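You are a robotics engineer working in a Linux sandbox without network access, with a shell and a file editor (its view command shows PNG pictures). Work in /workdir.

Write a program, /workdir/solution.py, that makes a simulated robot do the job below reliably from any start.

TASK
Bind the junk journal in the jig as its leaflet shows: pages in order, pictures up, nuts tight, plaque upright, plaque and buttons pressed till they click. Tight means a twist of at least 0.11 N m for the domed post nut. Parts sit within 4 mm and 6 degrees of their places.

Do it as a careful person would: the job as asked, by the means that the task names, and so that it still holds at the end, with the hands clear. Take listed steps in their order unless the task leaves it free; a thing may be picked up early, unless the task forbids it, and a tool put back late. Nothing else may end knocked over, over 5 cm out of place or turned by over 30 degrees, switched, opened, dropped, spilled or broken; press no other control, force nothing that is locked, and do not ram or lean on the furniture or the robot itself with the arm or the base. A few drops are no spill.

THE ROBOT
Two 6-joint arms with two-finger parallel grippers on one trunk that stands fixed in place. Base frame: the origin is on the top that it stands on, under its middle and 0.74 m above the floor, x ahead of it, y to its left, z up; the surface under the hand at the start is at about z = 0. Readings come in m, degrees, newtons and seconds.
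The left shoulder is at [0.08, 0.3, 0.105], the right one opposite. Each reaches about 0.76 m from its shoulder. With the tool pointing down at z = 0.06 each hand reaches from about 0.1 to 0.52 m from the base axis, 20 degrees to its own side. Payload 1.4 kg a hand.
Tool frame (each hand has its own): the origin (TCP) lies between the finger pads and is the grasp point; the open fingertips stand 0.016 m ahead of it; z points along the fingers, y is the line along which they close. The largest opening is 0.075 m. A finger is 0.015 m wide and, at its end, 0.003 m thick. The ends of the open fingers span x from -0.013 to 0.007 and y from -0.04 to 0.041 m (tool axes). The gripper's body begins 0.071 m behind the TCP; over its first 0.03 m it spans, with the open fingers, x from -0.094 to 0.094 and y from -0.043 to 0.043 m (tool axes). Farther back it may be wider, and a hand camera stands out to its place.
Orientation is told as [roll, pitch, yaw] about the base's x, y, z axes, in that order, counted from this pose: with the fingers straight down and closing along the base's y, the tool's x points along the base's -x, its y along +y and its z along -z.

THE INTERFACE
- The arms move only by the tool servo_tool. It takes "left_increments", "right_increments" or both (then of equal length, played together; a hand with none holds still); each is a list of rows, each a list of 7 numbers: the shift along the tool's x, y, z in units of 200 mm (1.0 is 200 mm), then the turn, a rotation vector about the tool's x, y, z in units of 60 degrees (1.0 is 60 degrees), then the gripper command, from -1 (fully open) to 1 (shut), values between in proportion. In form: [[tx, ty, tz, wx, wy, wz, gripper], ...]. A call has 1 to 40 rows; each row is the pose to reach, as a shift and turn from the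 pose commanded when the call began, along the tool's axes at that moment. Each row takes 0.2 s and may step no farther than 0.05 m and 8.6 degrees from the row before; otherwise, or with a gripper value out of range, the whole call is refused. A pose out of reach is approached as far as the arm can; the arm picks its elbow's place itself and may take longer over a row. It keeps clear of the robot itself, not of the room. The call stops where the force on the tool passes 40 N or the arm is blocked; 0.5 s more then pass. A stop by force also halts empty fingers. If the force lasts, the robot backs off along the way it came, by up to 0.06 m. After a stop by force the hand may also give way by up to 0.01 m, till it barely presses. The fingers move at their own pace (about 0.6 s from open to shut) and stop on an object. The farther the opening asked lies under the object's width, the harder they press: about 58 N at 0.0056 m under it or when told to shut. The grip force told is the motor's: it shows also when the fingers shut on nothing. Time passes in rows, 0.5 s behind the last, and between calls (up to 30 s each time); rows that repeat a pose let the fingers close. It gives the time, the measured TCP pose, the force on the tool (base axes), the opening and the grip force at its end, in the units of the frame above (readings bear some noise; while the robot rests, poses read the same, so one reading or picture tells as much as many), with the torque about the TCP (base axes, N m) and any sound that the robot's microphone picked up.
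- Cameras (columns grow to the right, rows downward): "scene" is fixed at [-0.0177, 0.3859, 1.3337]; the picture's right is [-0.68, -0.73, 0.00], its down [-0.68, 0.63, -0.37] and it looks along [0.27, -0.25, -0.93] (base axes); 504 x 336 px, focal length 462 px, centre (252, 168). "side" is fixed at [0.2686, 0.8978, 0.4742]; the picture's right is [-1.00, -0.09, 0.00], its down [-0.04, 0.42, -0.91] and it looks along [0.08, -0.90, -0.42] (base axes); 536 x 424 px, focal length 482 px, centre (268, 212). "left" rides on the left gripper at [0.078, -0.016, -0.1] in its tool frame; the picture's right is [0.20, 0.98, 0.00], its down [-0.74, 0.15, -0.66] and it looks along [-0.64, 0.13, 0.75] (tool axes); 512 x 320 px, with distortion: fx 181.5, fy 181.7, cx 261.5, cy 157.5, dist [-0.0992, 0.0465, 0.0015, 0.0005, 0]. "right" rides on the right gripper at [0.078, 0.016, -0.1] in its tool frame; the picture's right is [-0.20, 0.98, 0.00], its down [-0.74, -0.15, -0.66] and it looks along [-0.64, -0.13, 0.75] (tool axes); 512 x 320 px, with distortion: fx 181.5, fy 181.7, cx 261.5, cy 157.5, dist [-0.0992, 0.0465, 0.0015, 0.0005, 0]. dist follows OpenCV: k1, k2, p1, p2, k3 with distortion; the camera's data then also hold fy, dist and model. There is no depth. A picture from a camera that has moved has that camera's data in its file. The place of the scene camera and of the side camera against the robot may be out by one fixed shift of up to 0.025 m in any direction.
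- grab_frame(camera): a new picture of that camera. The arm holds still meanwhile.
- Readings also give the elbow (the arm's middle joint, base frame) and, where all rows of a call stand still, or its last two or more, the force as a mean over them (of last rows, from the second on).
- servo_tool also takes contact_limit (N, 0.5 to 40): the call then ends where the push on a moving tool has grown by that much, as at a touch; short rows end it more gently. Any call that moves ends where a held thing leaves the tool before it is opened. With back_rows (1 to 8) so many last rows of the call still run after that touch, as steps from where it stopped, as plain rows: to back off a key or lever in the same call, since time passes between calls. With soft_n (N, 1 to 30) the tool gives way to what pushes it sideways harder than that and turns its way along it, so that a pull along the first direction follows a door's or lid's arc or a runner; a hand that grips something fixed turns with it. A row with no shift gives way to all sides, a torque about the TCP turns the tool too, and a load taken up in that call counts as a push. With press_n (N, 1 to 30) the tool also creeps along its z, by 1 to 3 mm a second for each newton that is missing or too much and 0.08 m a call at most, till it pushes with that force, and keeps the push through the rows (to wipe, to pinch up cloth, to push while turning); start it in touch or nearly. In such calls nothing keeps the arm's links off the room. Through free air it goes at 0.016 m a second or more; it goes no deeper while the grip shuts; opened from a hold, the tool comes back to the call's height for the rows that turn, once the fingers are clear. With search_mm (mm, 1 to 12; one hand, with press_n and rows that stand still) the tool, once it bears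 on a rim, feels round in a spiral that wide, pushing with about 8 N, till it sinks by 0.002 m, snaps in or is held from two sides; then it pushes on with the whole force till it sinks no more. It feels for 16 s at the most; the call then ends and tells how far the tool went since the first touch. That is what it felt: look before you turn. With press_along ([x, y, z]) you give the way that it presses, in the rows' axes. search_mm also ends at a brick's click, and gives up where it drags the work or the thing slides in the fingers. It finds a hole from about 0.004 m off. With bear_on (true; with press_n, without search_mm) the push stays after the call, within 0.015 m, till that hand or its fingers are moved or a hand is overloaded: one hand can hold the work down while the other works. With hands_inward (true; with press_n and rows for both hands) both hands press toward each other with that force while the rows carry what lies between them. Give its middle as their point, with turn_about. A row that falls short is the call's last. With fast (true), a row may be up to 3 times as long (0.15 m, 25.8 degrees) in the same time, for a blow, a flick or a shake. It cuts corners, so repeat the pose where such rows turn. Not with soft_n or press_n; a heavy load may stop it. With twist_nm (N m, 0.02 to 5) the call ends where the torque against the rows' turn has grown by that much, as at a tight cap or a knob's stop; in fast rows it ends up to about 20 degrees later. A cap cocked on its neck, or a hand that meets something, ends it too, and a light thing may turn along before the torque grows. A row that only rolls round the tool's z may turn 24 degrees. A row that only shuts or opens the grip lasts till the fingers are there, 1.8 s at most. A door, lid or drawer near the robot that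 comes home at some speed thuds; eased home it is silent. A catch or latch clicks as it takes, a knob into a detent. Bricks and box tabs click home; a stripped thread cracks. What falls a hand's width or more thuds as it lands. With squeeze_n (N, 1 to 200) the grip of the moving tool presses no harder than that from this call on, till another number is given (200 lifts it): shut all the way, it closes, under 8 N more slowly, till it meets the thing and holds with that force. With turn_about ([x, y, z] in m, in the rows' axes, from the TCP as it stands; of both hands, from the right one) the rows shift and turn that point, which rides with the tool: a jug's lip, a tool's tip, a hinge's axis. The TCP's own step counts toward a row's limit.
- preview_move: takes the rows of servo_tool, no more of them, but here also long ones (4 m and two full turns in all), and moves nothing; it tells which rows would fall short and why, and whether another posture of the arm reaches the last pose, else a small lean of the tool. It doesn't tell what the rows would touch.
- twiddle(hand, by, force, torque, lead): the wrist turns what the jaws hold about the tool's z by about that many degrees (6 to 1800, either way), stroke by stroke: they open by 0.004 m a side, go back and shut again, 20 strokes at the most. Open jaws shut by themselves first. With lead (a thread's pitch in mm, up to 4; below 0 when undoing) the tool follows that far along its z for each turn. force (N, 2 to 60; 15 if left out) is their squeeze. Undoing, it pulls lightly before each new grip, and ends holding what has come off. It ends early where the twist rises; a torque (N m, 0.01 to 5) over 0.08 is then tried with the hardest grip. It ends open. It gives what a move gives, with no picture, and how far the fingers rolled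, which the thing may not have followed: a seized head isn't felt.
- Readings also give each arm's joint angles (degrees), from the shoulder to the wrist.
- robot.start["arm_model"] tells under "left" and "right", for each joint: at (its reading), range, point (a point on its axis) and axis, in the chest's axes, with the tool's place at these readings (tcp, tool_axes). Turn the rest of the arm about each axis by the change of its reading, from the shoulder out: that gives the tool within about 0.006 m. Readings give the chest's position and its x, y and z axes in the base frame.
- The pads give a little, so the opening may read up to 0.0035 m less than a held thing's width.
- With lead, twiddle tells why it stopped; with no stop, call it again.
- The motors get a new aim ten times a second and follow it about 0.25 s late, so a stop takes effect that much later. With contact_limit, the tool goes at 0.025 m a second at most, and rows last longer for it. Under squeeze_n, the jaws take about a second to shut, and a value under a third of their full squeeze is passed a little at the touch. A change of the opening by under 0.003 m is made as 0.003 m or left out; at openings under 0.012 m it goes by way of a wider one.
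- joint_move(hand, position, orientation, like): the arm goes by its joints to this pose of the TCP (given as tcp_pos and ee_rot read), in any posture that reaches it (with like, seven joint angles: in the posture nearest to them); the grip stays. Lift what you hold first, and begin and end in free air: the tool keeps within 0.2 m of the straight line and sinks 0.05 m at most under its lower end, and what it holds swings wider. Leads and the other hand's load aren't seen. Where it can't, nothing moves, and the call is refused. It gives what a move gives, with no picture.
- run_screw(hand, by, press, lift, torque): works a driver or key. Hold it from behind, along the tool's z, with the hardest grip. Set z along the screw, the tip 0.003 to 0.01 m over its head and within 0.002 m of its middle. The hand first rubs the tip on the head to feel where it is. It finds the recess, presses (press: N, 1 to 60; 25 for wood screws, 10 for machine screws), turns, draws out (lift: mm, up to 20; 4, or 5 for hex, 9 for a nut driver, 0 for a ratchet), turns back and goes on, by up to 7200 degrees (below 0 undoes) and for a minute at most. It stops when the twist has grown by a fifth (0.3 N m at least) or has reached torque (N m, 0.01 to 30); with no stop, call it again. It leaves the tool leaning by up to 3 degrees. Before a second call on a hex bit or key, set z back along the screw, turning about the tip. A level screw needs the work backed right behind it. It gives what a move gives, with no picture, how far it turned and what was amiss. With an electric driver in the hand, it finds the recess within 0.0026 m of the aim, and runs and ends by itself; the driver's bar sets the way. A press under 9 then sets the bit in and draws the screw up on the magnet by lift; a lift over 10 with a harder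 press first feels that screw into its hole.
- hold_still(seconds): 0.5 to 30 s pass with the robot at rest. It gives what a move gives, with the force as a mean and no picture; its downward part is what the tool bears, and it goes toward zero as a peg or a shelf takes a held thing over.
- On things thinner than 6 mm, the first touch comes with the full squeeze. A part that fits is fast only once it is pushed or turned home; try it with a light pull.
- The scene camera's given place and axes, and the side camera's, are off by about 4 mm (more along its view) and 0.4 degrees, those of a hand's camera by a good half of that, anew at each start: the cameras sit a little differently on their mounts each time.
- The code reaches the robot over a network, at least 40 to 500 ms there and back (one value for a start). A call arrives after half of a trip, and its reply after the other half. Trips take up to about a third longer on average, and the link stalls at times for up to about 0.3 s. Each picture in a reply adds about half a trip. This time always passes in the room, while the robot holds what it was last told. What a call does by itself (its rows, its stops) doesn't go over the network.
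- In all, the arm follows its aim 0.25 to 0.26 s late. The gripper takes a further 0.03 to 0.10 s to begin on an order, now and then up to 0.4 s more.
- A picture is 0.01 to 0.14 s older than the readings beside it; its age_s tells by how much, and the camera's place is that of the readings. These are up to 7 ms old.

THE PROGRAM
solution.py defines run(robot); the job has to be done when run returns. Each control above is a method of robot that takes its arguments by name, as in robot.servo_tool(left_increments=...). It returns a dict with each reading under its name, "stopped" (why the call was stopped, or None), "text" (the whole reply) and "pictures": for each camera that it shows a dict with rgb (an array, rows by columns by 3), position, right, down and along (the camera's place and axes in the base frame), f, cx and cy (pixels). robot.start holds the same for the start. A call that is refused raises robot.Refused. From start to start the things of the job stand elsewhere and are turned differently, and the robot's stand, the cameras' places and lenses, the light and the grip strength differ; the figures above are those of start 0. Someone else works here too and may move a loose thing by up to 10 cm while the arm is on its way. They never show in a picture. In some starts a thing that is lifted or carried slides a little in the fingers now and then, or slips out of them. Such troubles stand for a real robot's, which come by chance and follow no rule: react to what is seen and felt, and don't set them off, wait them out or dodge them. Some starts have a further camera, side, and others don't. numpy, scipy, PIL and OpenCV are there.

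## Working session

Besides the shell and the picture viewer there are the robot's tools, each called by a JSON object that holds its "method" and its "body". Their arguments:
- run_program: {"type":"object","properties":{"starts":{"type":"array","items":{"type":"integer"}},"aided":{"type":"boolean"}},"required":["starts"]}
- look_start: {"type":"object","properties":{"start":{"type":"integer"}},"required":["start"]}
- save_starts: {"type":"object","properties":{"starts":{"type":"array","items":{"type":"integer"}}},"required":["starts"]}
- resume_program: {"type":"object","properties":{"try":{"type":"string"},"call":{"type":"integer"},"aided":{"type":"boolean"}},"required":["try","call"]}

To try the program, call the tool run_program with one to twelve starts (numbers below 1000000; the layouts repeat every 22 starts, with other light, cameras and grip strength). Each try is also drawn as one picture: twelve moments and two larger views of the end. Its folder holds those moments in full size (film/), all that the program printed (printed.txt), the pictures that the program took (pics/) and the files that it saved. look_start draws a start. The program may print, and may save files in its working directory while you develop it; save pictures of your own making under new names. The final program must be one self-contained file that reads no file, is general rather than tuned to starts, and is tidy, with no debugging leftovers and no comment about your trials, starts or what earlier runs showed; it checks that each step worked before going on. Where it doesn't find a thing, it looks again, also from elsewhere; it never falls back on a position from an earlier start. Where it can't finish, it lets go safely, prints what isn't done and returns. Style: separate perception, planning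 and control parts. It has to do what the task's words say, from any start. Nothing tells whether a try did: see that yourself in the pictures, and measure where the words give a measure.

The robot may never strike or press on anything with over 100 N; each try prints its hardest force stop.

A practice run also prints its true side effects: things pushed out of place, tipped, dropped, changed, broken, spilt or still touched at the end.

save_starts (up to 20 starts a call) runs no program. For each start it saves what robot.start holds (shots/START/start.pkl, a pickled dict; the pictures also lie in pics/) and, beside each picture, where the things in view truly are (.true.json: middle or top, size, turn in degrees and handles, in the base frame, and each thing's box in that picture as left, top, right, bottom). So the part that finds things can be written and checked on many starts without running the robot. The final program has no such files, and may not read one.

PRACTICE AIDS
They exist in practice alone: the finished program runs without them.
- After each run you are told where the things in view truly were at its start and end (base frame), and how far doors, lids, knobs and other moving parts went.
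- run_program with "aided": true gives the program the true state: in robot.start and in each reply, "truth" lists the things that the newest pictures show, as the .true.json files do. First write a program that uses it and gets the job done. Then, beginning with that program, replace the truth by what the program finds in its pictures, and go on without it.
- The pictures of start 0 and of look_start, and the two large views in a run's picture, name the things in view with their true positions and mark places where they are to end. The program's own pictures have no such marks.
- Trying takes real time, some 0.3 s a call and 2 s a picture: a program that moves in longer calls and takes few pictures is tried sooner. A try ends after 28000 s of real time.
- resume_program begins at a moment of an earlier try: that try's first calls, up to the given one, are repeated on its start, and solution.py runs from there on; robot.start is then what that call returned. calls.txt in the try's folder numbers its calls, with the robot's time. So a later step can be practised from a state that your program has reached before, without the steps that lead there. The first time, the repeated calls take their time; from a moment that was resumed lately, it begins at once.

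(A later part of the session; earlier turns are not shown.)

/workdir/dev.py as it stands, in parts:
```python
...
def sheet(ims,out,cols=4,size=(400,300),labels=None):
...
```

{"method": "run_program", "body": {"starts": [55,56,57,58,59,60,61,62,63,64,65]}}

```text
start 55: the program ran to its end; ended at 2496 s after 895 calls; force stops 0; side effects: none; picture: runs/029_start55/film.png
truly, at the start (base frame, m): blue card page middle [0.326, -0.123, 0.098], turned -80.0 degrees; ledger page middle [0.176, -0.15, 0.074], turned -80.0 degrees; red card page middle [0.402, -0.11, 0.11], turned -80.0 degrees; green card page middle [0.276, -0.132, 0.09], turned -80.0 degrees; ledger page middle [0.201, -0.146, 0.078], turned -80.0 degrees; pink card page middle [0.376, -0.114, 0.106], turned -80.0 degrees; ledger page middle [0.226, -0.141, 0.082], turned -80.0 degrees; yellow card page middle [0.301, -0.128, 0.094], turned -80.0 degrees; purple card page middle [0.351, -0.119, 0.102], turned -80.0 degrees; ledger page middle [0.251, -0.137, 0.086], turned -80.0 degrees; front cover middle [0.426, -0.105, 0.117], turned -80.0 degrees; spine strip middle [0.383, 0.381, 0.018], turned -92.0 degrees; brass washer middle [0.42, 0.299, 0.018], turned 88.0 degrees; brass washer middle [0.375, 0.301, 0.018], turned 88.0 degrees; domed post nut middle [0.384, 0.057, 0.009], turned 167.0 degrees; snap button middle [0.131, 0.366, 0.004], turned -175.0 degrees
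truly, at the end (base frame, m): blue card page middle [0.271, 0.142, 0.044], turned -90.0 degrees; ledger page middle [0.271, 0.142, 0.045], turned -90.0 degrees; red card page middle [0.271, 0.142, 0.046], turned -90.0 degrees; green card page middle [0.27, 0.142, 0.047], turned -90.0 degrees; ledger page middle [0.27, 0.142, 0.048], turned -90.0 degrees; pink card page middle [0.271, 0.142, 0.049], turned -90.0 degrees; ledger page middle [0.269, 0.142, 0.05], turned -90.0 degrees; yellow card page middle [0.271, 0.142, 0.051], turned -90.0 degrees; purple card page middle [0.27, 0.141, 0.052], turned -90.0 degrees; ledger page middle [0.271, 0.141, 0.053], turned -90.0 degrees; front cover middle [0.27, 0.14, 0.057], turned -91.0 degrees; spine strip middle [0.271, 0.178, 0.06], turned -90.0 degrees; brass washer middle [0.23, 0.178, 0.063], turned 145.0 degrees; brass washer middle [0.31, 0.178, 0.063], turned 162.0 degrees; domed post nut middle [0.23, 0.177, 0.072], turned 86.0 degrees; snap button middle [0.23, 0.13, 0.062], turned 156.0 degrees
The journal is bound.
calls 895 t 2495.7 cpu 101

start 56: the program ran to its end; ended at 2205 s after 905 calls; force stops 0; side effects: none; picture: runs/029_start56/film.png
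truly, at the start (base frame, m): blue card page middle [0.344, -0.148, 0.098], turned -90.0 degrees; ledger page middle [0.191, -0.149, 0.074], turned -90.0 degrees; red card page middle [0.421, -0.147, 0.11], turned -90.0 degrees; green card page middle [0.293, -0.148, 0.09], turned -90.0 degrees; ledger page middle [0.217, -0.149, 0.078], turned -90.0 degrees; pink card page middle [0.395, -0.147, 0.106], turned -90.0 degrees; ledger page middle [0.242, -0.149, 0.082], turned -90.0 degrees; yellow card page middle [0.319, -0.148, 0.094], turned -90.0 degrees; purple card page middle [0.37, -0.148, 0.102], turned -90.0 degrees; ledger page middle [0.268, -0.149, 0.086], turned -90.0 degrees; front cover middle [0.445, -0.147, 0.117], turned -90.0 degrees; spine strip middle [0.313, 0.363, 0.018], turned -99.0 degrees; brass washer middle [0.34, 0.278, 0.018], turned 81.0 degrees; brass washer middle [0.296, 0.285, 0.018], turned 81.0 degrees; domed post nut middle [0.449, 0.222, 0.009], turned -147.0 degrees; snap button middle [0.39, 0.118, 0.004], turned -126.0 degrees
truly, at the end (base frame, m): blue card page middle [0.269, 0.092, 0.044], turned -90.0 degrees; ledger page middle [0.27, 0.092, 0.045], turned -90.0 degrees; red card page middle [0.269, 0.092, 0.046], turned -90.0 degrees; green card page middle [0.269, 0.092, 0.047], turned -90.0 degrees; ledger page middle [0.269, 0.092, 0.048], turned -90.0 degrees; pink card page middle [0.269, 0.092, 0.049], turned -90.0 degrees; ledger page middle [0.269, 0.092, 0.05], turned -90.0 degrees; yellow card page middle [0.269, 0.092, 0.051], turned -90.0 degrees; purple card page middle [0.269, 0.092, 0.052], turned -90.0 degrees; ledger page middle [0.269, 0.091, 0.053], turned -89.0 degrees; front cover middle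 [0.269, 0.09, 0.057], turned -90.0 degrees; spine strip middle [0.269, 0.128, 0.06], turned -90.0 degrees; brass washer middle [0.229, 0.127, 0.063], turned 126.0 degrees; brass washer middle [0.31, 0.128, 0.063], turned 64.0 degrees; domed post nut middle [0.31, 0.128, 0.072], turned -8.0 degrees; snap button middle [0.261, 0.08, 0.062], turned -64.0 degrees
again, because the button isn't where it was
The journal is bound.
calls 905 t 2204.6 cpu 89

start 57: the program ran to its end; ended at 2500 s after 1050 calls; force stops 0; side effects: none; picture: runs/029_start57/film.png
truly, at the start (base frame, m): blue card page middle [0.294, -0.16, 0.098], turned -85.0 degrees; ledger page middle [0.142, -0.172, 0.074], turned -85.0 degrees; red card page middle [0.37, -0.154, 0.11], turned -85.0 degrees; green card page middle [0.243, -0.164, 0.09], turned -85.0 degrees; ledger page middle [0.167, -0.17, 0.078], turned -85.0 degrees; pink card page middle [0.345, -0.156, 0.106], turned -85.0 degrees; ledger page middle [0.192, -0.168, 0.082], turned -85.0 degrees; yellow card page middle [0.269, -0.162, 0.094], turned -85.0 degrees; purple card page middle [0.319, -0.158, 0.102], turned -85.0 degrees; ledger page middle [0.218, -0.166, 0.086], turned -85.0 degrees; front cover middle [0.395, -0.152, 0.117], turned -85.0 degrees; spine strip middle [0.346, 0.291, 0.018], turned -77.0 degrees; brass washer middle [0.403, 0.223, 0.018], turned 103.0 degrees; brass washer middle [0.359, 0.212, 0.018], turned 103.0 degrees; domed post nut middle [0.466, 0.06, 0.009], turned -151.0 degrees; snap button middle [0.422, 0.248, 0.012], turned -52.0 degrees
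truly, at the end (base frame, m): blue card page middle [0.319, 0.042, 0.044], turned -90.0 degrees; ledger page middle [0.319, 0.042, 0.045], turned -90.0 degrees; red card page middle [0.32, 0.042, 0.046], turned -90.0 degrees; green card page middle [0.319, 0.042, 0.047], turned -90.0 degrees; ledger page middle [0.319, 0.042, 0.048], turned -90.0 degrees; pink card page middle [0.319, 0.042, 0.049], turned -90.0 degrees; ledger page middle [0.319, 0.042, 0.05], turned -90.0 degrees; yellow card page middle [0.32, 0.042, 0.051], turned -90.0 degrees; purple card page middle [0.319, 0.042, 0.052], turned -90.0 degrees; ledger page middle [0.319, 0.042, 0.053], turned -90.0 degrees; front cover middle [0.319, 0.04, 0.057], turned -90.0 degrees; spine strip middle [0.32, 0.078, 0.06], turned -90.0 degrees; brass washer middle [0.279, 0.077, 0.063], turned 148.0 degrees; brass washer middle [0.359, 0.077, 0.063], turned 168.0 degrees; domed post nut middle [0.359, 0.078, 0.072], turned -179.0 degrees; snap button middle [0.279, 0.03, 0.062], turned -22.0 degrees
again, because the fingers missed the plaque
The journal is bound.
calls 1050 t 2499.6 cpu 132

start 58: the program ran to its end; ended at 2187 s after 963 calls; force stops 0; side effects: none; picture: runs/029_start58/film.png
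truly, at the start (base frame, m): blue card page middle [0.367, -0.414, 0.098], turned -73.0 degrees; ledger page middle [0.221, -0.459, 0.074], turned -73.0 degrees; red card page middle [0.44, -0.392, 0.11], turned -73.0 degrees; green card page middle [0.319, -0.429, 0.09], turned -73.0 degrees; ledger page middle [0.245, -0.452, 0.078], turned -73.0 degrees; pink card page middle [0.416, -0.399, 0.106], turned -73.0 degrees; ledger page middle [0.27, -0.444, 0.082], turned -73.0 degrees; yellow card page middle [0.343, -0.422, 0.094], turned -73.0 degrees; purple card page middle [0.392, -0.407, 0.102], turned -73.0 degrees; ledger page middle [0.294, -0.437, 0.086], turned -73.0 degrees; front cover middle [0.464, -0.385, 0.117], turned -73.0 degrees; spine strip middle [0.258, 0.094, 0.018], turned -56.0 degrees; domed post nut middle [0.129, -0.21, 0.009], turned 37.0 degrees; snap button middle [0.456, -0.126, 0.004], turned 120.0 degrees; domed post nut middle [0.478, -0.202, 0.009], turned 24.0 degrees; snap button middle [0.272, -0.269, 0.004], turned 98.0 degrees
truly, at the end (base frame, m): blue card page middle [0.32, -0.157, 0.044], turned -90.0 degrees; ledger page middle [0.32, -0.157, 0.045], turned -90.0 degrees; red card page middle [0.32, -0.157, 0.046], turned -90.0 degrees; green card page middle [0.32, -0.157, 0.047], turned -90.0 degrees; ledger page middle [0.32, -0.158, 0.048], turned -90.0 degrees; pink card page middle [0.319, -0.157, 0.049], turned -90.0 degrees; ledger page middle [0.32, -0.157, 0.05], turned -90.0 degrees; yellow card page middle [0.319, -0.157, 0.051], turned -90.0 degrees; purple card page middle [0.319, -0.158, 0.052], turned -90.0 degrees; ledger page middle [0.319, -0.157, 0.053], turned -90.0 degrees; front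 cover middle [0.32, -0.159, 0.057], turned -90.0 degrees; spine strip middle [0.319, -0.121, 0.06], turned -90.0 degrees; brass washer middle [0.36, -0.121, 0.063], turned 173.0 degrees; domed post nut middle [0.279, -0.122, 0.072], turned 74.0 degrees; snap button middle [0.312, -0.169, 0.062], turned -15.0 degrees; domed post nut middle [0.359, -0.122, 0.072], turned 177.0 degrees
The journal is bound.
calls 963 t 2187.4 cpu 92

start 59: the program ran to its end; ended at 2215 s after 958 calls; force stops 0; side effects: none; picture: runs/029_start59/film.png
truly, at the start (base frame, m): blue card page middle [0.37, -0.511, 0.098], turned -88.0 degrees; ledger page middle [0.217, -0.515, 0.074], turned -88.0 degrees; red card page middle [0.447, -0.508, 0.11], turned -88.0 degrees; green card page middle [0.319, -0.512, 0.09], turned -88.0 degrees; ledger page middle [0.243, -0.515, 0.078], turned -88.0 degrees; pink card page middle [0.421, -0.509, 0.106], turned -88.0 degrees; ledger page middle [0.268, -0.514, 0.082], turned -88.0 degrees; yellow card page middle [0.345, -0.512, 0.094], turned -88.0 degrees; purple card page middle [0.396, -0.51, 0.102], turned -88.0 degrees; ledger page middle [0.294, -0.513, 0.086], turned -88.0 degrees; front cover middle [0.471, -0.508, 0.117], turned -88.0 degrees; spine strip middle [0.417, -0.059, 0.018], turned -100.0 degrees; brass washer middle [0.442, -0.145, 0.018], turned 80.0 degrees; brass washer middle [0.398, -0.137, 0.018], turned 80.0 degrees; domed post nut middle [0.187, -0.06, 0.009], turned 100.0 degrees; snap button middle [0.108, -0.024, 0.004], turned -147.0 degrees
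truly, at the end (base frame, m): blue card page middle [0.32, -0.257, 0.044], turned -90.0 degrees; ledger page middle [0.32, -0.257, 0.045], turned -90.0 degrees; red card page middle [0.32, -0.257, 0.046], turned -90.0 degrees; green card page middle [0.32, -0.257, 0.047], turned -90.0 degrees; ledger page middle [0.321, -0.257, 0.048], turned -90.0 degrees; pink card page middle [0.32, -0.257, 0.049], turned -90.0 degrees; ledger page middle [0.32, -0.257, 0.05], turned -90.0 degrees; yellow card page middle [0.319, -0.257, 0.051], turned -90.0 degrees; purple card page middle [0.319, -0.257, 0.052], turned -90.0 degrees; ledger page middle [0.319, -0.257, 0.053], turned -90.0 degrees; front cover middle [0.319, -0.259, 0.057], turned -90.0 degrees; spine strip middle [0.319, -0.221, 0.06], turned -90.0 degrees; brass washer middle [0.28, -0.222, 0.063], turned -177.0 degrees; brass washer middle [0.36, -0.222, 0.063], turned 173.0 degrees; domed post nut middle [0.28, -0.222, 0.072], turned 152.0 degrees; snap button middle [0.279, -0.269, 0.062], turned 168.0 degrees
again, because the button isn't where it was
again, because the button doesn't go on
The journal is bound.
calls 958 t 2214.9 cpu 98

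start 60: the program ran to its end; ended at 1985 s after 820 calls; force stops 0; side effects: none; picture: runs/029_start60/film.png
truly, at the start (base frame, m): blue card page middle [0.332, -0.163, 0.098], turned -108.0 degrees; ledger page middle [0.186, -0.116, 0.074], turned -108.0 degrees; red card page middle [0.404, -0.186, 0.11], turned -108.0 degrees; green card page middle [0.283, -0.147, 0.09], turned -108.0 degrees; ledger page middle [0.21, -0.124, 0.078], turned -108.0 degrees; pink card page middle [0.38, -0.178, 0.106], turned -108.0 degrees; ledger page middle [0.234, -0.132, 0.082], turned -108.0 degrees; yellow card page middle [0.307, -0.155, 0.094], turned -108.0 degrees; purple card page middle [0.356, -0.17, 0.102], turned -108.0 degrees; ledger page middle [0.259, -0.139, 0.086], turned -108.0 degrees; front cover middle [0.428, -0.194, 0.117], turned -108.0 degrees; spine strip middle [0.41, 0.275, 0.018], turned -90.0 degrees; brass washer middle [0.45, 0.195, 0.018], turned 90.0 degrees; brass washer middle [0.405, 0.195, 0.018], turned 90.0 degrees; domed post nut middle [0.307, 0.196, 0.017], turned 146.0 degrees; snap button middle [0.206, 0.026, 0.004], turned 23.0 degrees
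truly, at the end (base frame, m): blue card page middle [0.319, 0.043, 0.044], turned -90.0 degrees; ledger page middle [0.319, 0.043, 0.045], turned -90.0 degrees; red card page middle [0.319, 0.043, 0.046], turned -90.0 degrees; green card page middle [0.319, 0.043, 0.047], turned -90.0 degrees; ledger page middle [0.319, 0.043, 0.048], turned -90.0 degrees; pink card page middle [0.319, 0.043, 0.049], turned -90.0 degrees; ledger page middle [0.32, 0.041, 0.05], turned -90.0 degrees; yellow card page middle [0.32, 0.042, 0.051], turned -89.0 degrees; purple card page middle [0.32, 0.042, 0.052], turned -89.0 degrees; ledger page middle [0.32, 0.042, 0.053], turned -89.0 degrees; front cover middle [0.32, 0.04, 0.057], turned -90.0 degrees; spine strip middle [0.319, 0.077, 0.06], turned -90.0 degrees; brass washer middle [0.28, 0.078, 0.063], turned 135.0 degrees; brass washer middle [0.36, 0.078, 0.063], turned 75.0 degrees; domed post nut middle [0.36, 0.078, 0.072], turned 77.0 degrees; snap button middle [0.312, 0.029, 0.062], turned -126.0 degrees
The journal is bound.
calls 820 t 1984.8 cpu 96

start 61: the program ran to its end; ended at 1800 s after 742 calls; force stops 0; side effects: none; picture: runs/029_start61/film.png
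truly, at the start (base frame, m): blue card page middle [0.321, -0.144, 0.098], turned -93.0 degrees; ledger page middle [0.168, -0.137, 0.074], turned -93.0 degrees; red card page middle [0.398, -0.147, 0.11], turned -93.0 degrees; green card page middle [0.27, -0.141, 0.09], turned -93.0 degrees; ledger page middle [0.194, -0.138, 0.078], turned -93.0 degrees; pink card page middle [0.372, -0.146, 0.106], turned -93.0 degrees; ledger page middle [0.219, -0.139, 0.082], turned -93.0 degrees; yellow card page middle [0.296, -0.143, 0.094], turned -93.0 degrees; purple card page middle [0.347, -0.145, 0.102], turned -93.0 degrees; ledger page middle [0.245, -0.14, 0.086], turned -93.0 degrees; front cover middle [0.422, -0.148, 0.117], turned -93.0 degrees; spine strip middle [0.364, 0.353, 0.018], turned -91.0 degrees; brass washer middle [0.403, 0.272, 0.018], turned 89.0 degrees; brass washer middle [0.358, 0.273, 0.018], turned 89.0 degrees; domed post nut middle [0.186, 0.319, 0.01], turned 89.0 degrees; snap button middle [0.187, 0.097, 0.004], turned 136.0 degrees
truly, at the end (base frame, m): blue card page middle [0.319, 0.142, 0.045], turned -90.0 degrees; ledger page middle [0.319, 0.142, 0.045], turned -90.0 degrees; red card page middle [0.319, 0.142, 0.046], turned -90.0 degrees; green card page middle [0.319, 0.142, 0.047], turned -90.0 degrees; ledger page middle [0.319, 0.142, 0.048], turned -90.0 degrees; pink card page middle [0.321, 0.142, 0.049], turned -90.0 degrees; ledger page middle [0.32, 0.142, 0.05], turned -90.0 degrees; yellow card page middle [0.32, 0.142, 0.051], turned -90.0 degrees; purple card page middle [0.32, 0.142, 0.052], turned -90.0 degrees; ledger page middle [0.32, 0.142, 0.053], turned -90.0 degrees; front cover middle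 [0.32, 0.14, 0.057], turned -90.0 degrees; spine strip middle [0.32, 0.177, 0.06], turned -90.0 degrees; brass washer middle [0.36, 0.177, 0.063], turned 164.0 degrees; domed post nut middle [0.134, 0.31, 0.01], turned -171.0 degrees; snap button middle [0.187, 0.097, 0.004], turned 136.0 degrees; domed post nut middle [0.28, 0.178, 0.072], turned -108.0 degrees
again, because no hand can take the nut where it lies
again, because no hand can take the nut where it lies
again, because the fingers missed the nut
again, because no hand can take the nut where it lies
again, because no hand can take the nut where it lies
Not done: nut, plaque, button, button; no hand can take the nut where it lies.
calls 742 t 1800.1 cpu 80

start 62: the program ran to its end; ended at 2196 s after 934 calls; force stops 0; side effects: none; picture: runs/029_start62/film.png
truly, at the start (base frame, m): blue card page middle [0.326, -0.1, 0.098], turned -87.0 degrees; ledger page middle [0.173, -0.109, 0.074], turned -87.0 degrees; red card page middle [0.402, -0.096, 0.11], turned -87.0 degrees; green card page middle [0.275, -0.103, 0.09], turned -87.0 degrees; ledger page middle [0.199, -0.108, 0.078], turned -87.0 degrees; pink card page middle [0.377, -0.097, 0.106], turned -87.0 degrees; ledger page middle [0.224, -0.106, 0.082], turned -87.0 degrees; yellow card page middle [0.301, -0.102, 0.094], turned -87.0 degrees; purple card page middle [0.352, -0.099, 0.102], turned -87.0 degrees; ledger page middle [0.25, -0.105, 0.086], turned -87.0 degrees; front cover middle [0.427, -0.095, 0.117], turned -87.0 degrees; spine strip middle [0.377, 0.342, 0.018], turned -93.0 degrees; brass washer middle [0.413, 0.26, 0.018], turned 87.0 degrees; brass washer middle [0.368, 0.263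, 0.018], turned 87.0 degrees; domed post nut middle [0.423, 0.051, 0.009], turned 43.0 degrees; snap button middle [0.405, 0.0, 0.004], turned -12.0 degrees
truly, at the end (base frame, m): blue card page middle [0.319, 0.143, 0.044], turned -90.0 degrees; ledger page middle [0.319, 0.143, 0.045], turned -90.0 degrees; red card page middle [0.319, 0.143, 0.046], turned -90.0 degrees; green card page middle [0.319, 0.143, 0.047], turned -90.0 degrees; ledger page middle [0.32, 0.143, 0.048], turned -90.0 degrees; pink card page middle [0.319, 0.143, 0.049], turned -90.0 degrees; ledger page middle [0.319, 0.143, 0.05], turned -90.0 degrees; yellow card page middle [0.319, 0.143, 0.051], turned -90.0 degrees; purple card page middle [0.319, 0.143, 0.052], turned -90.0 degrees; ledger page middle [0.319, 0.143, 0.053], turned -90.0 degrees; front cover middle [0.319, 0.141, 0.057], turned -90.0 degrees; spine strip middle [0.32, 0.178, 0.06], turned -90.0 degrees; brass washer middle [0.279, 0.178, 0.063], turned 145.0 degrees; domed post nut middle [0.279, 0.178, 0.072], turned -30.0 degrees; snap button middle [0.311, 0.131, 0.062], turned -87.0 degrees; domed post nut middle [0.359, 0.178, 0.072], turned 122.0 degrees
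again, because the pink sheet doesn't lie flat on the stack
again, because the left arm was stopped: stopped in row 6 (left hand): the held thing left the tool; the commanded pose is now the measured one
The journal is bound.
calls 934 t 2196.2 cpu 102

start 63: the program ran to its end; ended at 2067 s after 868 calls; force stops 0; side effects: none; picture: runs/029_start63/film.png
truly, at the start (base frame, m): blue card page middle [0.33, -0.171, 0.098], turned -94.0 degrees; ledger page middle [0.177, -0.159, 0.074], turned -94.0 degrees; red card page middle [0.406, -0.176, 0.11], turned -94.0 degrees; green card page middle [0.279, -0.167, 0.09], turned -94.0 degrees; ledger page middle [0.203, -0.161, 0.078], turned -94.0 degrees; pink card page middle [0.381, -0.174, 0.106], turned -94.0 degrees; ledger page middle [0.228, -0.163, 0.082], turned -94.0 degrees; yellow card page middle [0.305, -0.169, 0.094], turned -94.0 degrees; purple card page middle [0.355, -0.172, 0.102], turned -94.0 degrees; ledger page middle [0.254, -0.165, 0.086], turned -94.0 degrees; front cover middle [0.431, -0.178, 0.117], turned -94.0 degrees; spine strip middle [0.441, 0.239, 0.018], turned -91.0 degrees; brass washer middle [0.48, 0.159, 0.018], turned 89.0 degrees; brass washer middle [0.435, 0.16, 0.018], turned 89.0 degrees; domed post nut middle [0.466, 0.024, 0.009], turned 160.0 degrees; snap button middle [0.156, 0.06, 0.004], turned -18.0 degrees
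truly, at the end (base frame, m): blue card page middle [0.32, 0.042, 0.044], turned -90.0 degrees; ledger page middle [0.321, 0.042, 0.045], turned -90.0 degrees; red card page middle [0.32, 0.042, 0.046], turned -90.0 degrees; green card page middle [0.321, 0.042, 0.047], turned -90.0 degrees; ledger page middle [0.32, 0.042, 0.048], turned -90.0 degrees; pink card page middle [0.321, 0.042, 0.049], turned -89.0 degrees; ledger page middle [0.321, 0.042, 0.05], turned -89.0 degrees; yellow card page middle [0.321, 0.042, 0.051], turned -89.0 degrees; purple card page middle [0.321, 0.042, 0.052], turned -89.0 degrees; ledger page middle [0.32, 0.043, 0.053], turned -90.0 degrees; front cover middle [0.32, 0.041, 0.057], turned -90.0 degrees; spine strip middle [0.32, 0.079, 0.06], turned -90.0 degrees; brass washer middle [0.28, 0.078, 0.063], turned -24.0 degrees; brass washer middle [0.36, 0.078, 0.063], turned 78.0 degrees; domed post nut middle [0.28, 0.079, 0.072], turned 27.0 degrees; snap button middle [0.312, 0.031, 0.062], turned -77.0 degrees
The journal is bound.
calls 868 t 2066.8 cpu 88

start 64: the program ran to its end; ended at 2288 s after 964 calls; force stops 0; side effects: none; picture: runs/029_start64/film.png
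truly, at the start (base frame, m): blue card page middle [0.343, -0.153, 0.098], turned -75.0 degrees; ledger page middle [0.195, -0.193, 0.074], turned -75.0 degrees; red card page middle [0.417, -0.132, 0.11], turned -75.0 degrees; green card page middle [0.294, -0.166, 0.09], turned -75.0 degrees; ledger page middle [0.22, -0.187, 0.078], turned -75.0 degrees; pink card page middle [0.392, -0.139, 0.106], turned -75.0 degrees; ledger page middle [0.245, -0.18, 0.082], turned -75.0 degrees; yellow card page middle [0.318, -0.159, 0.094], turned -75.0 degrees; purple card page middle [0.367, -0.146, 0.102], turned -75.0 degrees; ledger page middle [0.269, -0.173, 0.086], turned -75.0 degrees; front cover middle [0.44, -0.126, 0.117], turned -75.0 degrees; spine strip middle [0.35, 0.303, 0.018], turned -96.0 degrees; brass washer middle [0.382, 0.219, 0.018], turned 84.0 degrees; brass washer middle [0.338, 0.224, 0.018], turned 84.0 degrees; domed post nut middle [0.196, -0.018, 0.009], turned -132.0 degrees; snap button middle [0.349, 0.38, 0.004], turned -2.0 degrees
truly, at the end (base frame, m): blue card page middle [0.27, 0.093, 0.044], turned -90.0 degrees; ledger page middle [0.27, 0.093, 0.045], turned -90.0 degrees; red card page middle [0.27, 0.093, 0.046], turned -90.0 degrees; green card page middle [0.27, 0.093, 0.047], turned -90.0 degrees; ledger page middle [0.27, 0.093, 0.048], turned -90.0 degrees; pink card page middle [0.27, 0.093, 0.049], turned -90.0 degrees; ledger page middle [0.27, 0.093, 0.05], turned -90.0 degrees; yellow card page middle [0.271, 0.093, 0.051], turned -90.0 degrees; purple card page middle [0.27, 0.092, 0.052], turned -90.0 degrees; ledger page middle [0.27, 0.092, 0.053], turned -90.0 degrees; front cover middle [0.27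, 0.09, 0.057], turned -89.0 degrees; spine strip middle [0.271, 0.129, 0.06], turned -90.0 degrees; brass washer middle [0.231, 0.128, 0.063], turned 127.0 degrees; brass washer middle [0.31, 0.128, 0.063], turned 142.0 degrees; domed post nut middle [0.31, 0.128, 0.072], turned -165.0 degrees; snap button middle [0.262, 0.08, 0.062], turned 43.0 degrees
again, because the ledger sheet isn't where it was
The journal is bound.
calls 964 t 2287.4 cpu 99

start 65: the program ran to its end; ended at 2127 s after 942 calls; force stops 0; side effects: none; picture: runs/029_start65/film.png
truly, at the start (base frame, m): blue card page middle [0.292, -0.133, 0.098], turned -83.0 degrees; ledger page middle [0.14, -0.151, 0.074], turned -83.0 degrees; red card page middle [0.368, -0.124, 0.11], turned -83.0 degrees; green card page middle [0.241, -0.139, 0.09], turned -83.0 degrees; ledger page middle [0.165, -0.148, 0.078], turned -83.0 degrees; pink card page middle [0.342, -0.127, 0.106], turned -83.0 degrees; ledger page middle [0.19, -0.145, 0.082], turned -83.0 degrees; yellow card page middle [0.266, -0.136, 0.094], turned -83.0 degrees; purple card page middle [0.317, -0.13, 0.102], turned -83.0 degrees; ledger page middle [0.216, -0.142, 0.086], turned -83.0 degrees; front cover middle [0.392, -0.121, 0.117], turned -83.0 degrees; spine strip middle [0.342, 0.411, 0.018], turned -87.0 degrees; brass washer middle [0.386, 0.333, 0.018], turned 93.0 degrees; brass washer middle [0.341, 0.331, 0.018], turned 93.0 degrees; domed post nut middle [0.227, 0.221, 0.009], turned -5.0 degrees; snap button middle [0.475, 0.324, 0.004], turned 4.0 degrees
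truly, at the end (base frame, m): blue card page middle [0.319, 0.142, 0.044], turned -90.0 degrees; ledger page middle [0.318, 0.142, 0.045], turned -90.0 degrees; red card page middle [0.318, 0.142, 0.046], turned -90.0 degrees; green card page middle [0.318, 0.142, 0.047], turned -90.0 degrees; ledger page middle [0.319, 0.142, 0.048], turned -90.0 degrees; pink card page middle [0.318, 0.142, 0.049], turned -90.0 degrees; ledger page middle [0.318, 0.142, 0.05], turned -90.0 degrees; yellow card page middle [0.319, 0.142, 0.051], turned -90.0 degrees; purple card page middle [0.319, 0.142, 0.052], turned -90.0 degrees; ledger page middle [0.319, 0.142, 0.053], turned -90.0 degrees; front cover middle [0.319, 0.14, 0.057], turned -90.0 degrees; spine strip middle [0.319, 0.178, 0.06], turned -90.0 degrees; brass washer middle [0.279, 0.177, 0.063], turned 153.0 degrees; brass washer middle [0.359, 0.177, 0.063], turned 168.0 degrees; domed post nut middle [0.279, 0.178, 0.072], turned -117.0 degrees; snap button middle [0.279, 0.13, 0.062], turned 79.0 degrees
The journal is bound.
calls 942 t 2127.3 cpu 97
```

```bash
cd /workdir
ls runs/029_start55 runs/029_start55/film; ls runs/029_start55/f | tail -12; cat m.py mont.py lg.sh
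```

```text
runs/029_start55:
calls.txt
ck
f
film
film.png
log.txt
pics
printed.txt
replies.txt
solution.py

runs/029_start55/film:
00_0s.png
01_57s.png
02_129s.png
03_221s.png
04_347s.png
05_541s.png
06_890s.png
07_1103s.png
08_1364s.png
09_1679s.png
10_2068s.png
11_2496s.png
186.pkl
186_lying_button.jpg
187.pkl
187_ready_button.jpg
188.pkl
188_at_button.jpg
189.pkl
189_jig.jpg
190.pkl
190_held_button.jpg
191.pkl
191_home_button.jpg
"""m.py RUNDIR cols w n1 n2 ... : montage of numbered debug pictures -> v/a.png ; n may be a-b or n@x0,y0,x1,y1 (fractions*100)"""
import sys,glob,cv2,dev
d=glob.glob(f'/workdir/runs/*{sys.argv[1]}')[-1];cols,w=int(sys.argv[2]),int(sys.argv[3]);ims=[];lab=[]
for a in sys.argv[4:]:
    a,_,c=a.partition('@');r=[int(x) for x in a.split('-')]
    for n in range(r[0],r[-1]+1):
        f=glob.glob(f'{d}/f/{n:03d}_*.jpg')[0];im=cv2.imread(f)
        if c:
            x0,y0,x1,y1=[float(x)/100 for x in c.split(',')];H,W=im.shape[:2];im=im[int(y0*H):int(y1*H),int(x0*W):int(x1*W)]
        ims.append(im);lab.append(f.split('/')[-1][:-4])
dev.sheet(ims,'/workdir/v/a.png',cols,(w,int(w*max(i.shape[0]/i.shape[1] for i in ims))),lab)
import sys,cv2,numpy as np
# usage: mont.py out cols scale files...
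out=sys.argv[1];cols=int(sys.argv[2]);s=float(sys.argv[3]);fs=sys.argv[4:]
ims=[]
for f in fs:
    crop=None
    if '@' in f:
        f,c=f.split('@');crop=[int(x) for x in c.split(',')]
    im=cv2.imread(f)
    if im is None: continue
    if crop: im=im[crop[1]:crop[3],crop[0]:crop[2]]
    im=cv2.resize(im,None,fx=s,fy=s,interpolation=cv2.INTER_CUBIC if s>=1 else cv2.INTER_AREA)
    lab='/'.join(f.split('/')[-3:]).replace('pics/','').replace('.png','')
    cv2.putText(im,lab[-30:],(3,12),0,0.4,(0,0,0),3);cv2.putText(im,lab[-30:],(3,12),0,0.4,(0,255,255),1)
    ims.append(im)
h=max(i.shape[0] for i in ims);w=max(i.shape[1] for i in ims)
rows=(len(ims)+cols-1)//cols
M=np.zeros((rows*h,cols*w,3),np.uint8)
for k,i in enumerate(ims): M[k//cols*h:k//cols*h+i.shape[0],k%cols*w:k%cols*w+i.shape[1]]=i
cv2.imwrite(out,M)
#!/bin/bash
# lg.sh RUN [from-pattern] : short log
d=$(ls -d /workdir/runs/*$1 | tail -1)
grep -v "\] move\|learnt\|checkpoint\|^    \|^  *\^" $d/log.txt | sed -e 's/ [0-9]*s c[0-9]*\]/]/' -e 's/  */ /g' -e 's/\[ /[/g' -e 's/ \]/]/g' | cut -c1-${W:-170}
```

View /workdir/runs/029_start61/film.png

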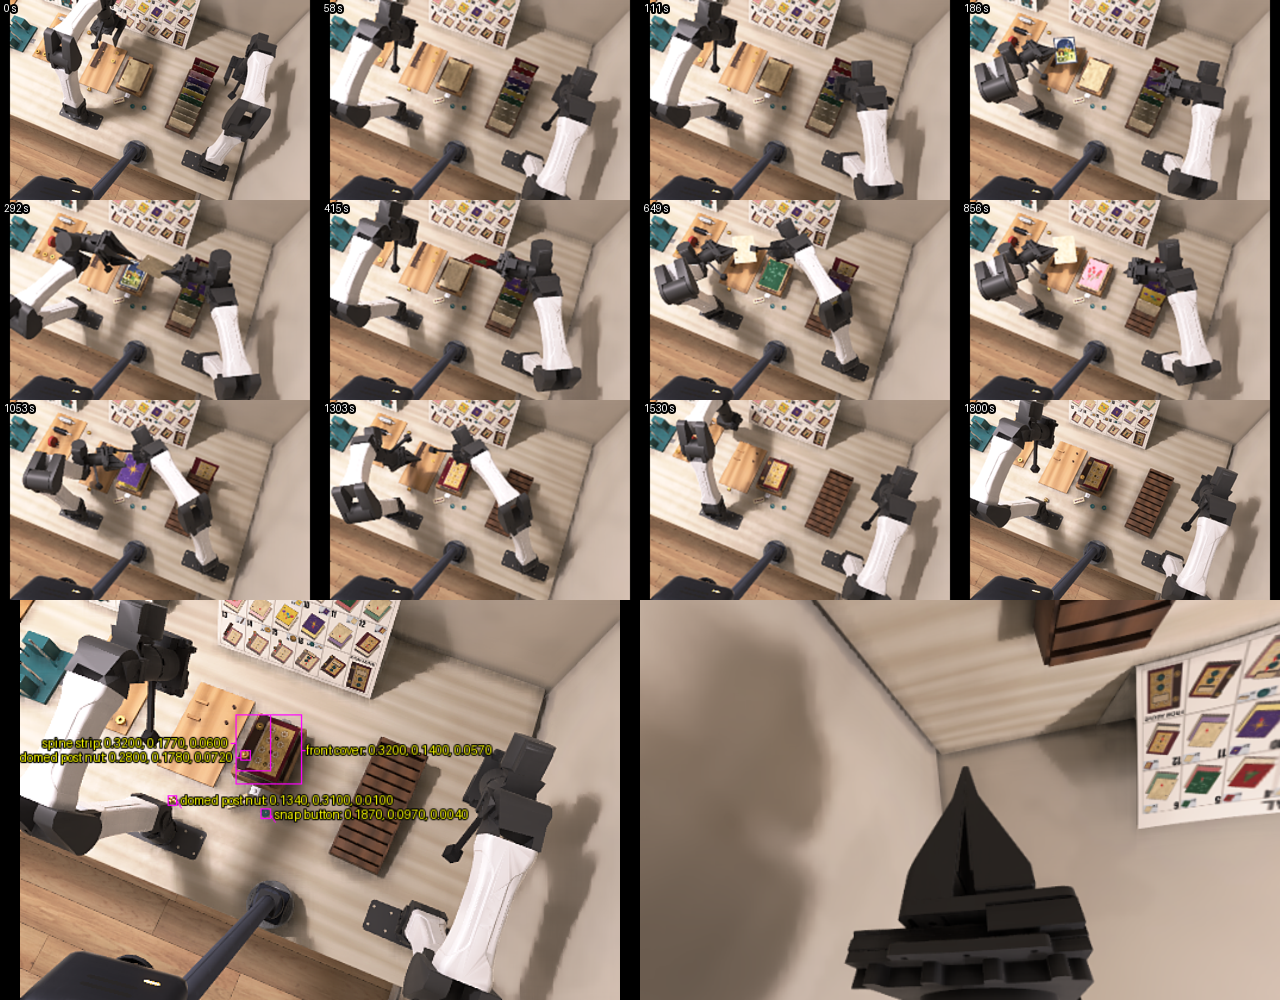

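```bash
cd /workdir; W=220 ./lg.sh 029_start61 | grep -v "stroke\|peck" | tail -60; for s in 55 56 57 58 59 60 62 63 64 65; do ls runs/029_start$s/f/*home_button.jpg | tail -1; done > /tmp/l.txt; python - <<'E'
import cv2
ims=[cv2.imread(l.strip()) for l in open('/tmp/l.txt')]
print([i.shape for i in ims])
E
```

```text
[595] #138 lying_washer match 0.32/38 d [0.3 2.4 -0.] [0. 0. 0.] 0 [409.1 268.9 17.]
[595] grasp washer left True tip [0. 0. -2.5] tool z [0. 0. -1.]
[598] #139 ready_washer match 0.51/36 d [0.5 -0. 0.] [0. 0. 0.]
[601] #140 at_washer [0.6758 -0.1381 1.0994]
[602] gripped 0.017 53.100
[606] #141 jig match 0.35/649 d [-1.3 -0.8 -0.1] [0. 0.1 -0.1]
[606] #142 held_washer match 0.41/32 d [0.2 0.2 -0.] [0. 0. 0.] tilt 0.101 [0.41, 0.41] mid 0.213 0.209
[607] rim -1.026 [1.4, -1.4, 9.0]
[611] #143 home_washer match 0.34/34 d [0. 0. 0.] [0. 0. 0.]
[614] #144 lying_washer match 0.42/35 d [0.3 -3.4 0.] [0. 0. 0.] 0 [363.7 270.2 17.]
[614] grasp washer left True tip [0. 0. -2.5] tool z [0. 0. -1.]
[617] #145 ready_washer match 0.49/36 d [0.7 1.7 -0.] [0. 0. 0.]
[620] #146 at_washer [1.1085 1.7249 0.4949]
[621] gripped 0.017 52.700
[625] #147 jig match 0.51/374 d [-1.2 0.5 0.6] [-0.4 0.1 0.2]
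[625] #148 held_washer match 0.45/33 d [0.1 -0.2 0.] [0. -0. 0.] tilt 0.496 [0.45, 0.46] mid 0.160 0.201
[626] rim -1.077 [4.7, -1.6, 9.0]
[633] #149 home_washer match 0.36/33 d [0.3 -0.4 0.1] [0. 0. 0.]
[636] #150 survey 1014
[638] #151 survey 644
[640] #152 survey 346
[642] #153 survey 188
[644] #154 survey 118
[646] #155 survey 72
[646] hints [('button', 2.4, [-0.135, -0.044]), ('plaque', 1.3, [-0.134, 0.026]), ('brass', 2.5, [-0.13, 0.179]), ('brass', 2.2, [0.144, 0.313]), ('plaque', 1.1, [0.028, 0.213]), ('button', 1.7, [-0.126, -0.098])]
[648] #156 lying_nut match 0.47/47 d [-0. 0.5 1.] [0.9 0. -0.] 90 [200.1 319.4 10.]
[648] AGAIN no hand can take the nut where it lies 
[650] #157 lying_nut match 0.49/25 d [-2.3 0.7 0.] [0. 0. 0.] 0 [467.3 451.2 0.]
[650] grasp nut left True tip [0. 0. 2.75] tool z [0. 0. -1.]
[653] #158 ready_nut match 0.61/26 d [-0.1 1.2 -0.] [0. 0. 0.]
[656] touch gap 2.752 rise -0.069 short [-0.6715 -0.1509 -3.4327]
[658] #159 at_nut [1.856 0.7002 1.4995]
[659] gripped 0.018 53.000
[664] #160 jig match 0.31/653 d [-0. -0.6 -0.7] [0. -0.1 -0.1]
[664] #161 held_nut match 0.45/23 d [0.1 -1. 0.1] [-0.1 0. -0.] tilt 0.046 [0.45, 0.43] mid 0.137 0.195
[665] rim -1.683 [3.4, -2.3, 9.1]
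[714] #162 home_nut match 0.24/25 d [0.1 -0.2 0.] [0. 0. 0.]
[718] #163 lying_nut match 0.52/48 d [-0. 2.5 1.] [0.5 0. -0.] 90 [200.1 318.9 10.]
[718] AGAIN no hand can take the nut where it lies 
[720] #164 lying_nut match 0.49/47 d [-0. 1.1 0.8] [0.3 0. -0.] 90 [200.3 318.8 10.]
[720] grasp nut left False tip [-2.1191 0. 7.6233] tool z [-0.47 0. -0.88]
[723] #165 ready_nut match 0.50/39 d [0. 0.2 -1.1] [0.1 0. -0.]
[726] touch gap 3.328 rise -0.785 short [0.7519 -0.4179 -2.7174]
[728] #166 at_nut [1.0607 0.2398 0.1955]
[729] gripped 0.000 40.300
[729] AGAIN the fingers missed the nut 
[734] #167 lying_nut match 0.01/36 d [0. 0. -0.] [0. 0. 0.] 0 [192.1 319.9 -0.]
[736] #168 lying_nut match 0.52/32 d [0. -0.9 1.6] [-4.2 0. 0.] 90 [142. 302. 10.]
[736] AGAIN no hand can take the nut where it lies 
[738] #169 lying_nut match 0.44/37 d [-0. -2.2 1.3] [-4.1 0. 0.] 90 [141.9 301.8 10.]
[738] AGAIN no hand can take the nut where it lies 
[740] #170 lying_nut match 0.50/36 d [0. -1.6 2.1] [-5. 0. 0.] 90 [141.2 302.5 10.]
[740] GAVE UP Traceback (most recent call last):
 File "/workdir/src/z_run.py", line 15, in run
 File "/workdir/src/i_parts.py", line 99, in mount
 File "/workdir/src/f_control.py", line 23, in persist
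 File "/workdir/src/i_parts.py", line 112, in bring
 File "/workdir/src/e_plans_small.py", line 211, in plan_grasp
<run_path>.Trouble: no hand can take the nut where it lies

[(640, 1024, 3), (640, 1024, 3), (640, 1024, 3), (640, 1024, 3), (640, 1024, 3), (640, 1024, 3), (640, 1024, 3), (640, 1024, 3), (640, 1024, 3), (640, 1024, 3)]
```

```bash
cd /workdir; python - <<'E'
import cv2,dev,numpy as np
fs=[l.strip() for l in open('/tmp/l.txt')]
ims=[]
for f in fs:
    s=f.split('/')[1]
    im=cv2.imread(f)
    ims.append(im[60:560,160:860])
dev.sheet(ims,'/workdir/v/a.png',4,(420,300),[f.split('/')[1] for f in fs])
E
python m.py 029_start61 3 520 163-168; cp v/a.png v/b.png; python - <<'E'
import cv2,dev,numpy as np
fs=[l.strip() for l in open('/tmp/l.txt')]
ims=[cv2.imread(f)[0:500,160:860] for f in fs]
dev.sheet(ims,'/workdir/v/a.png',4,(420,300),[f.split('/')[1] for f in fs])
E
```

```text
(no output)
```

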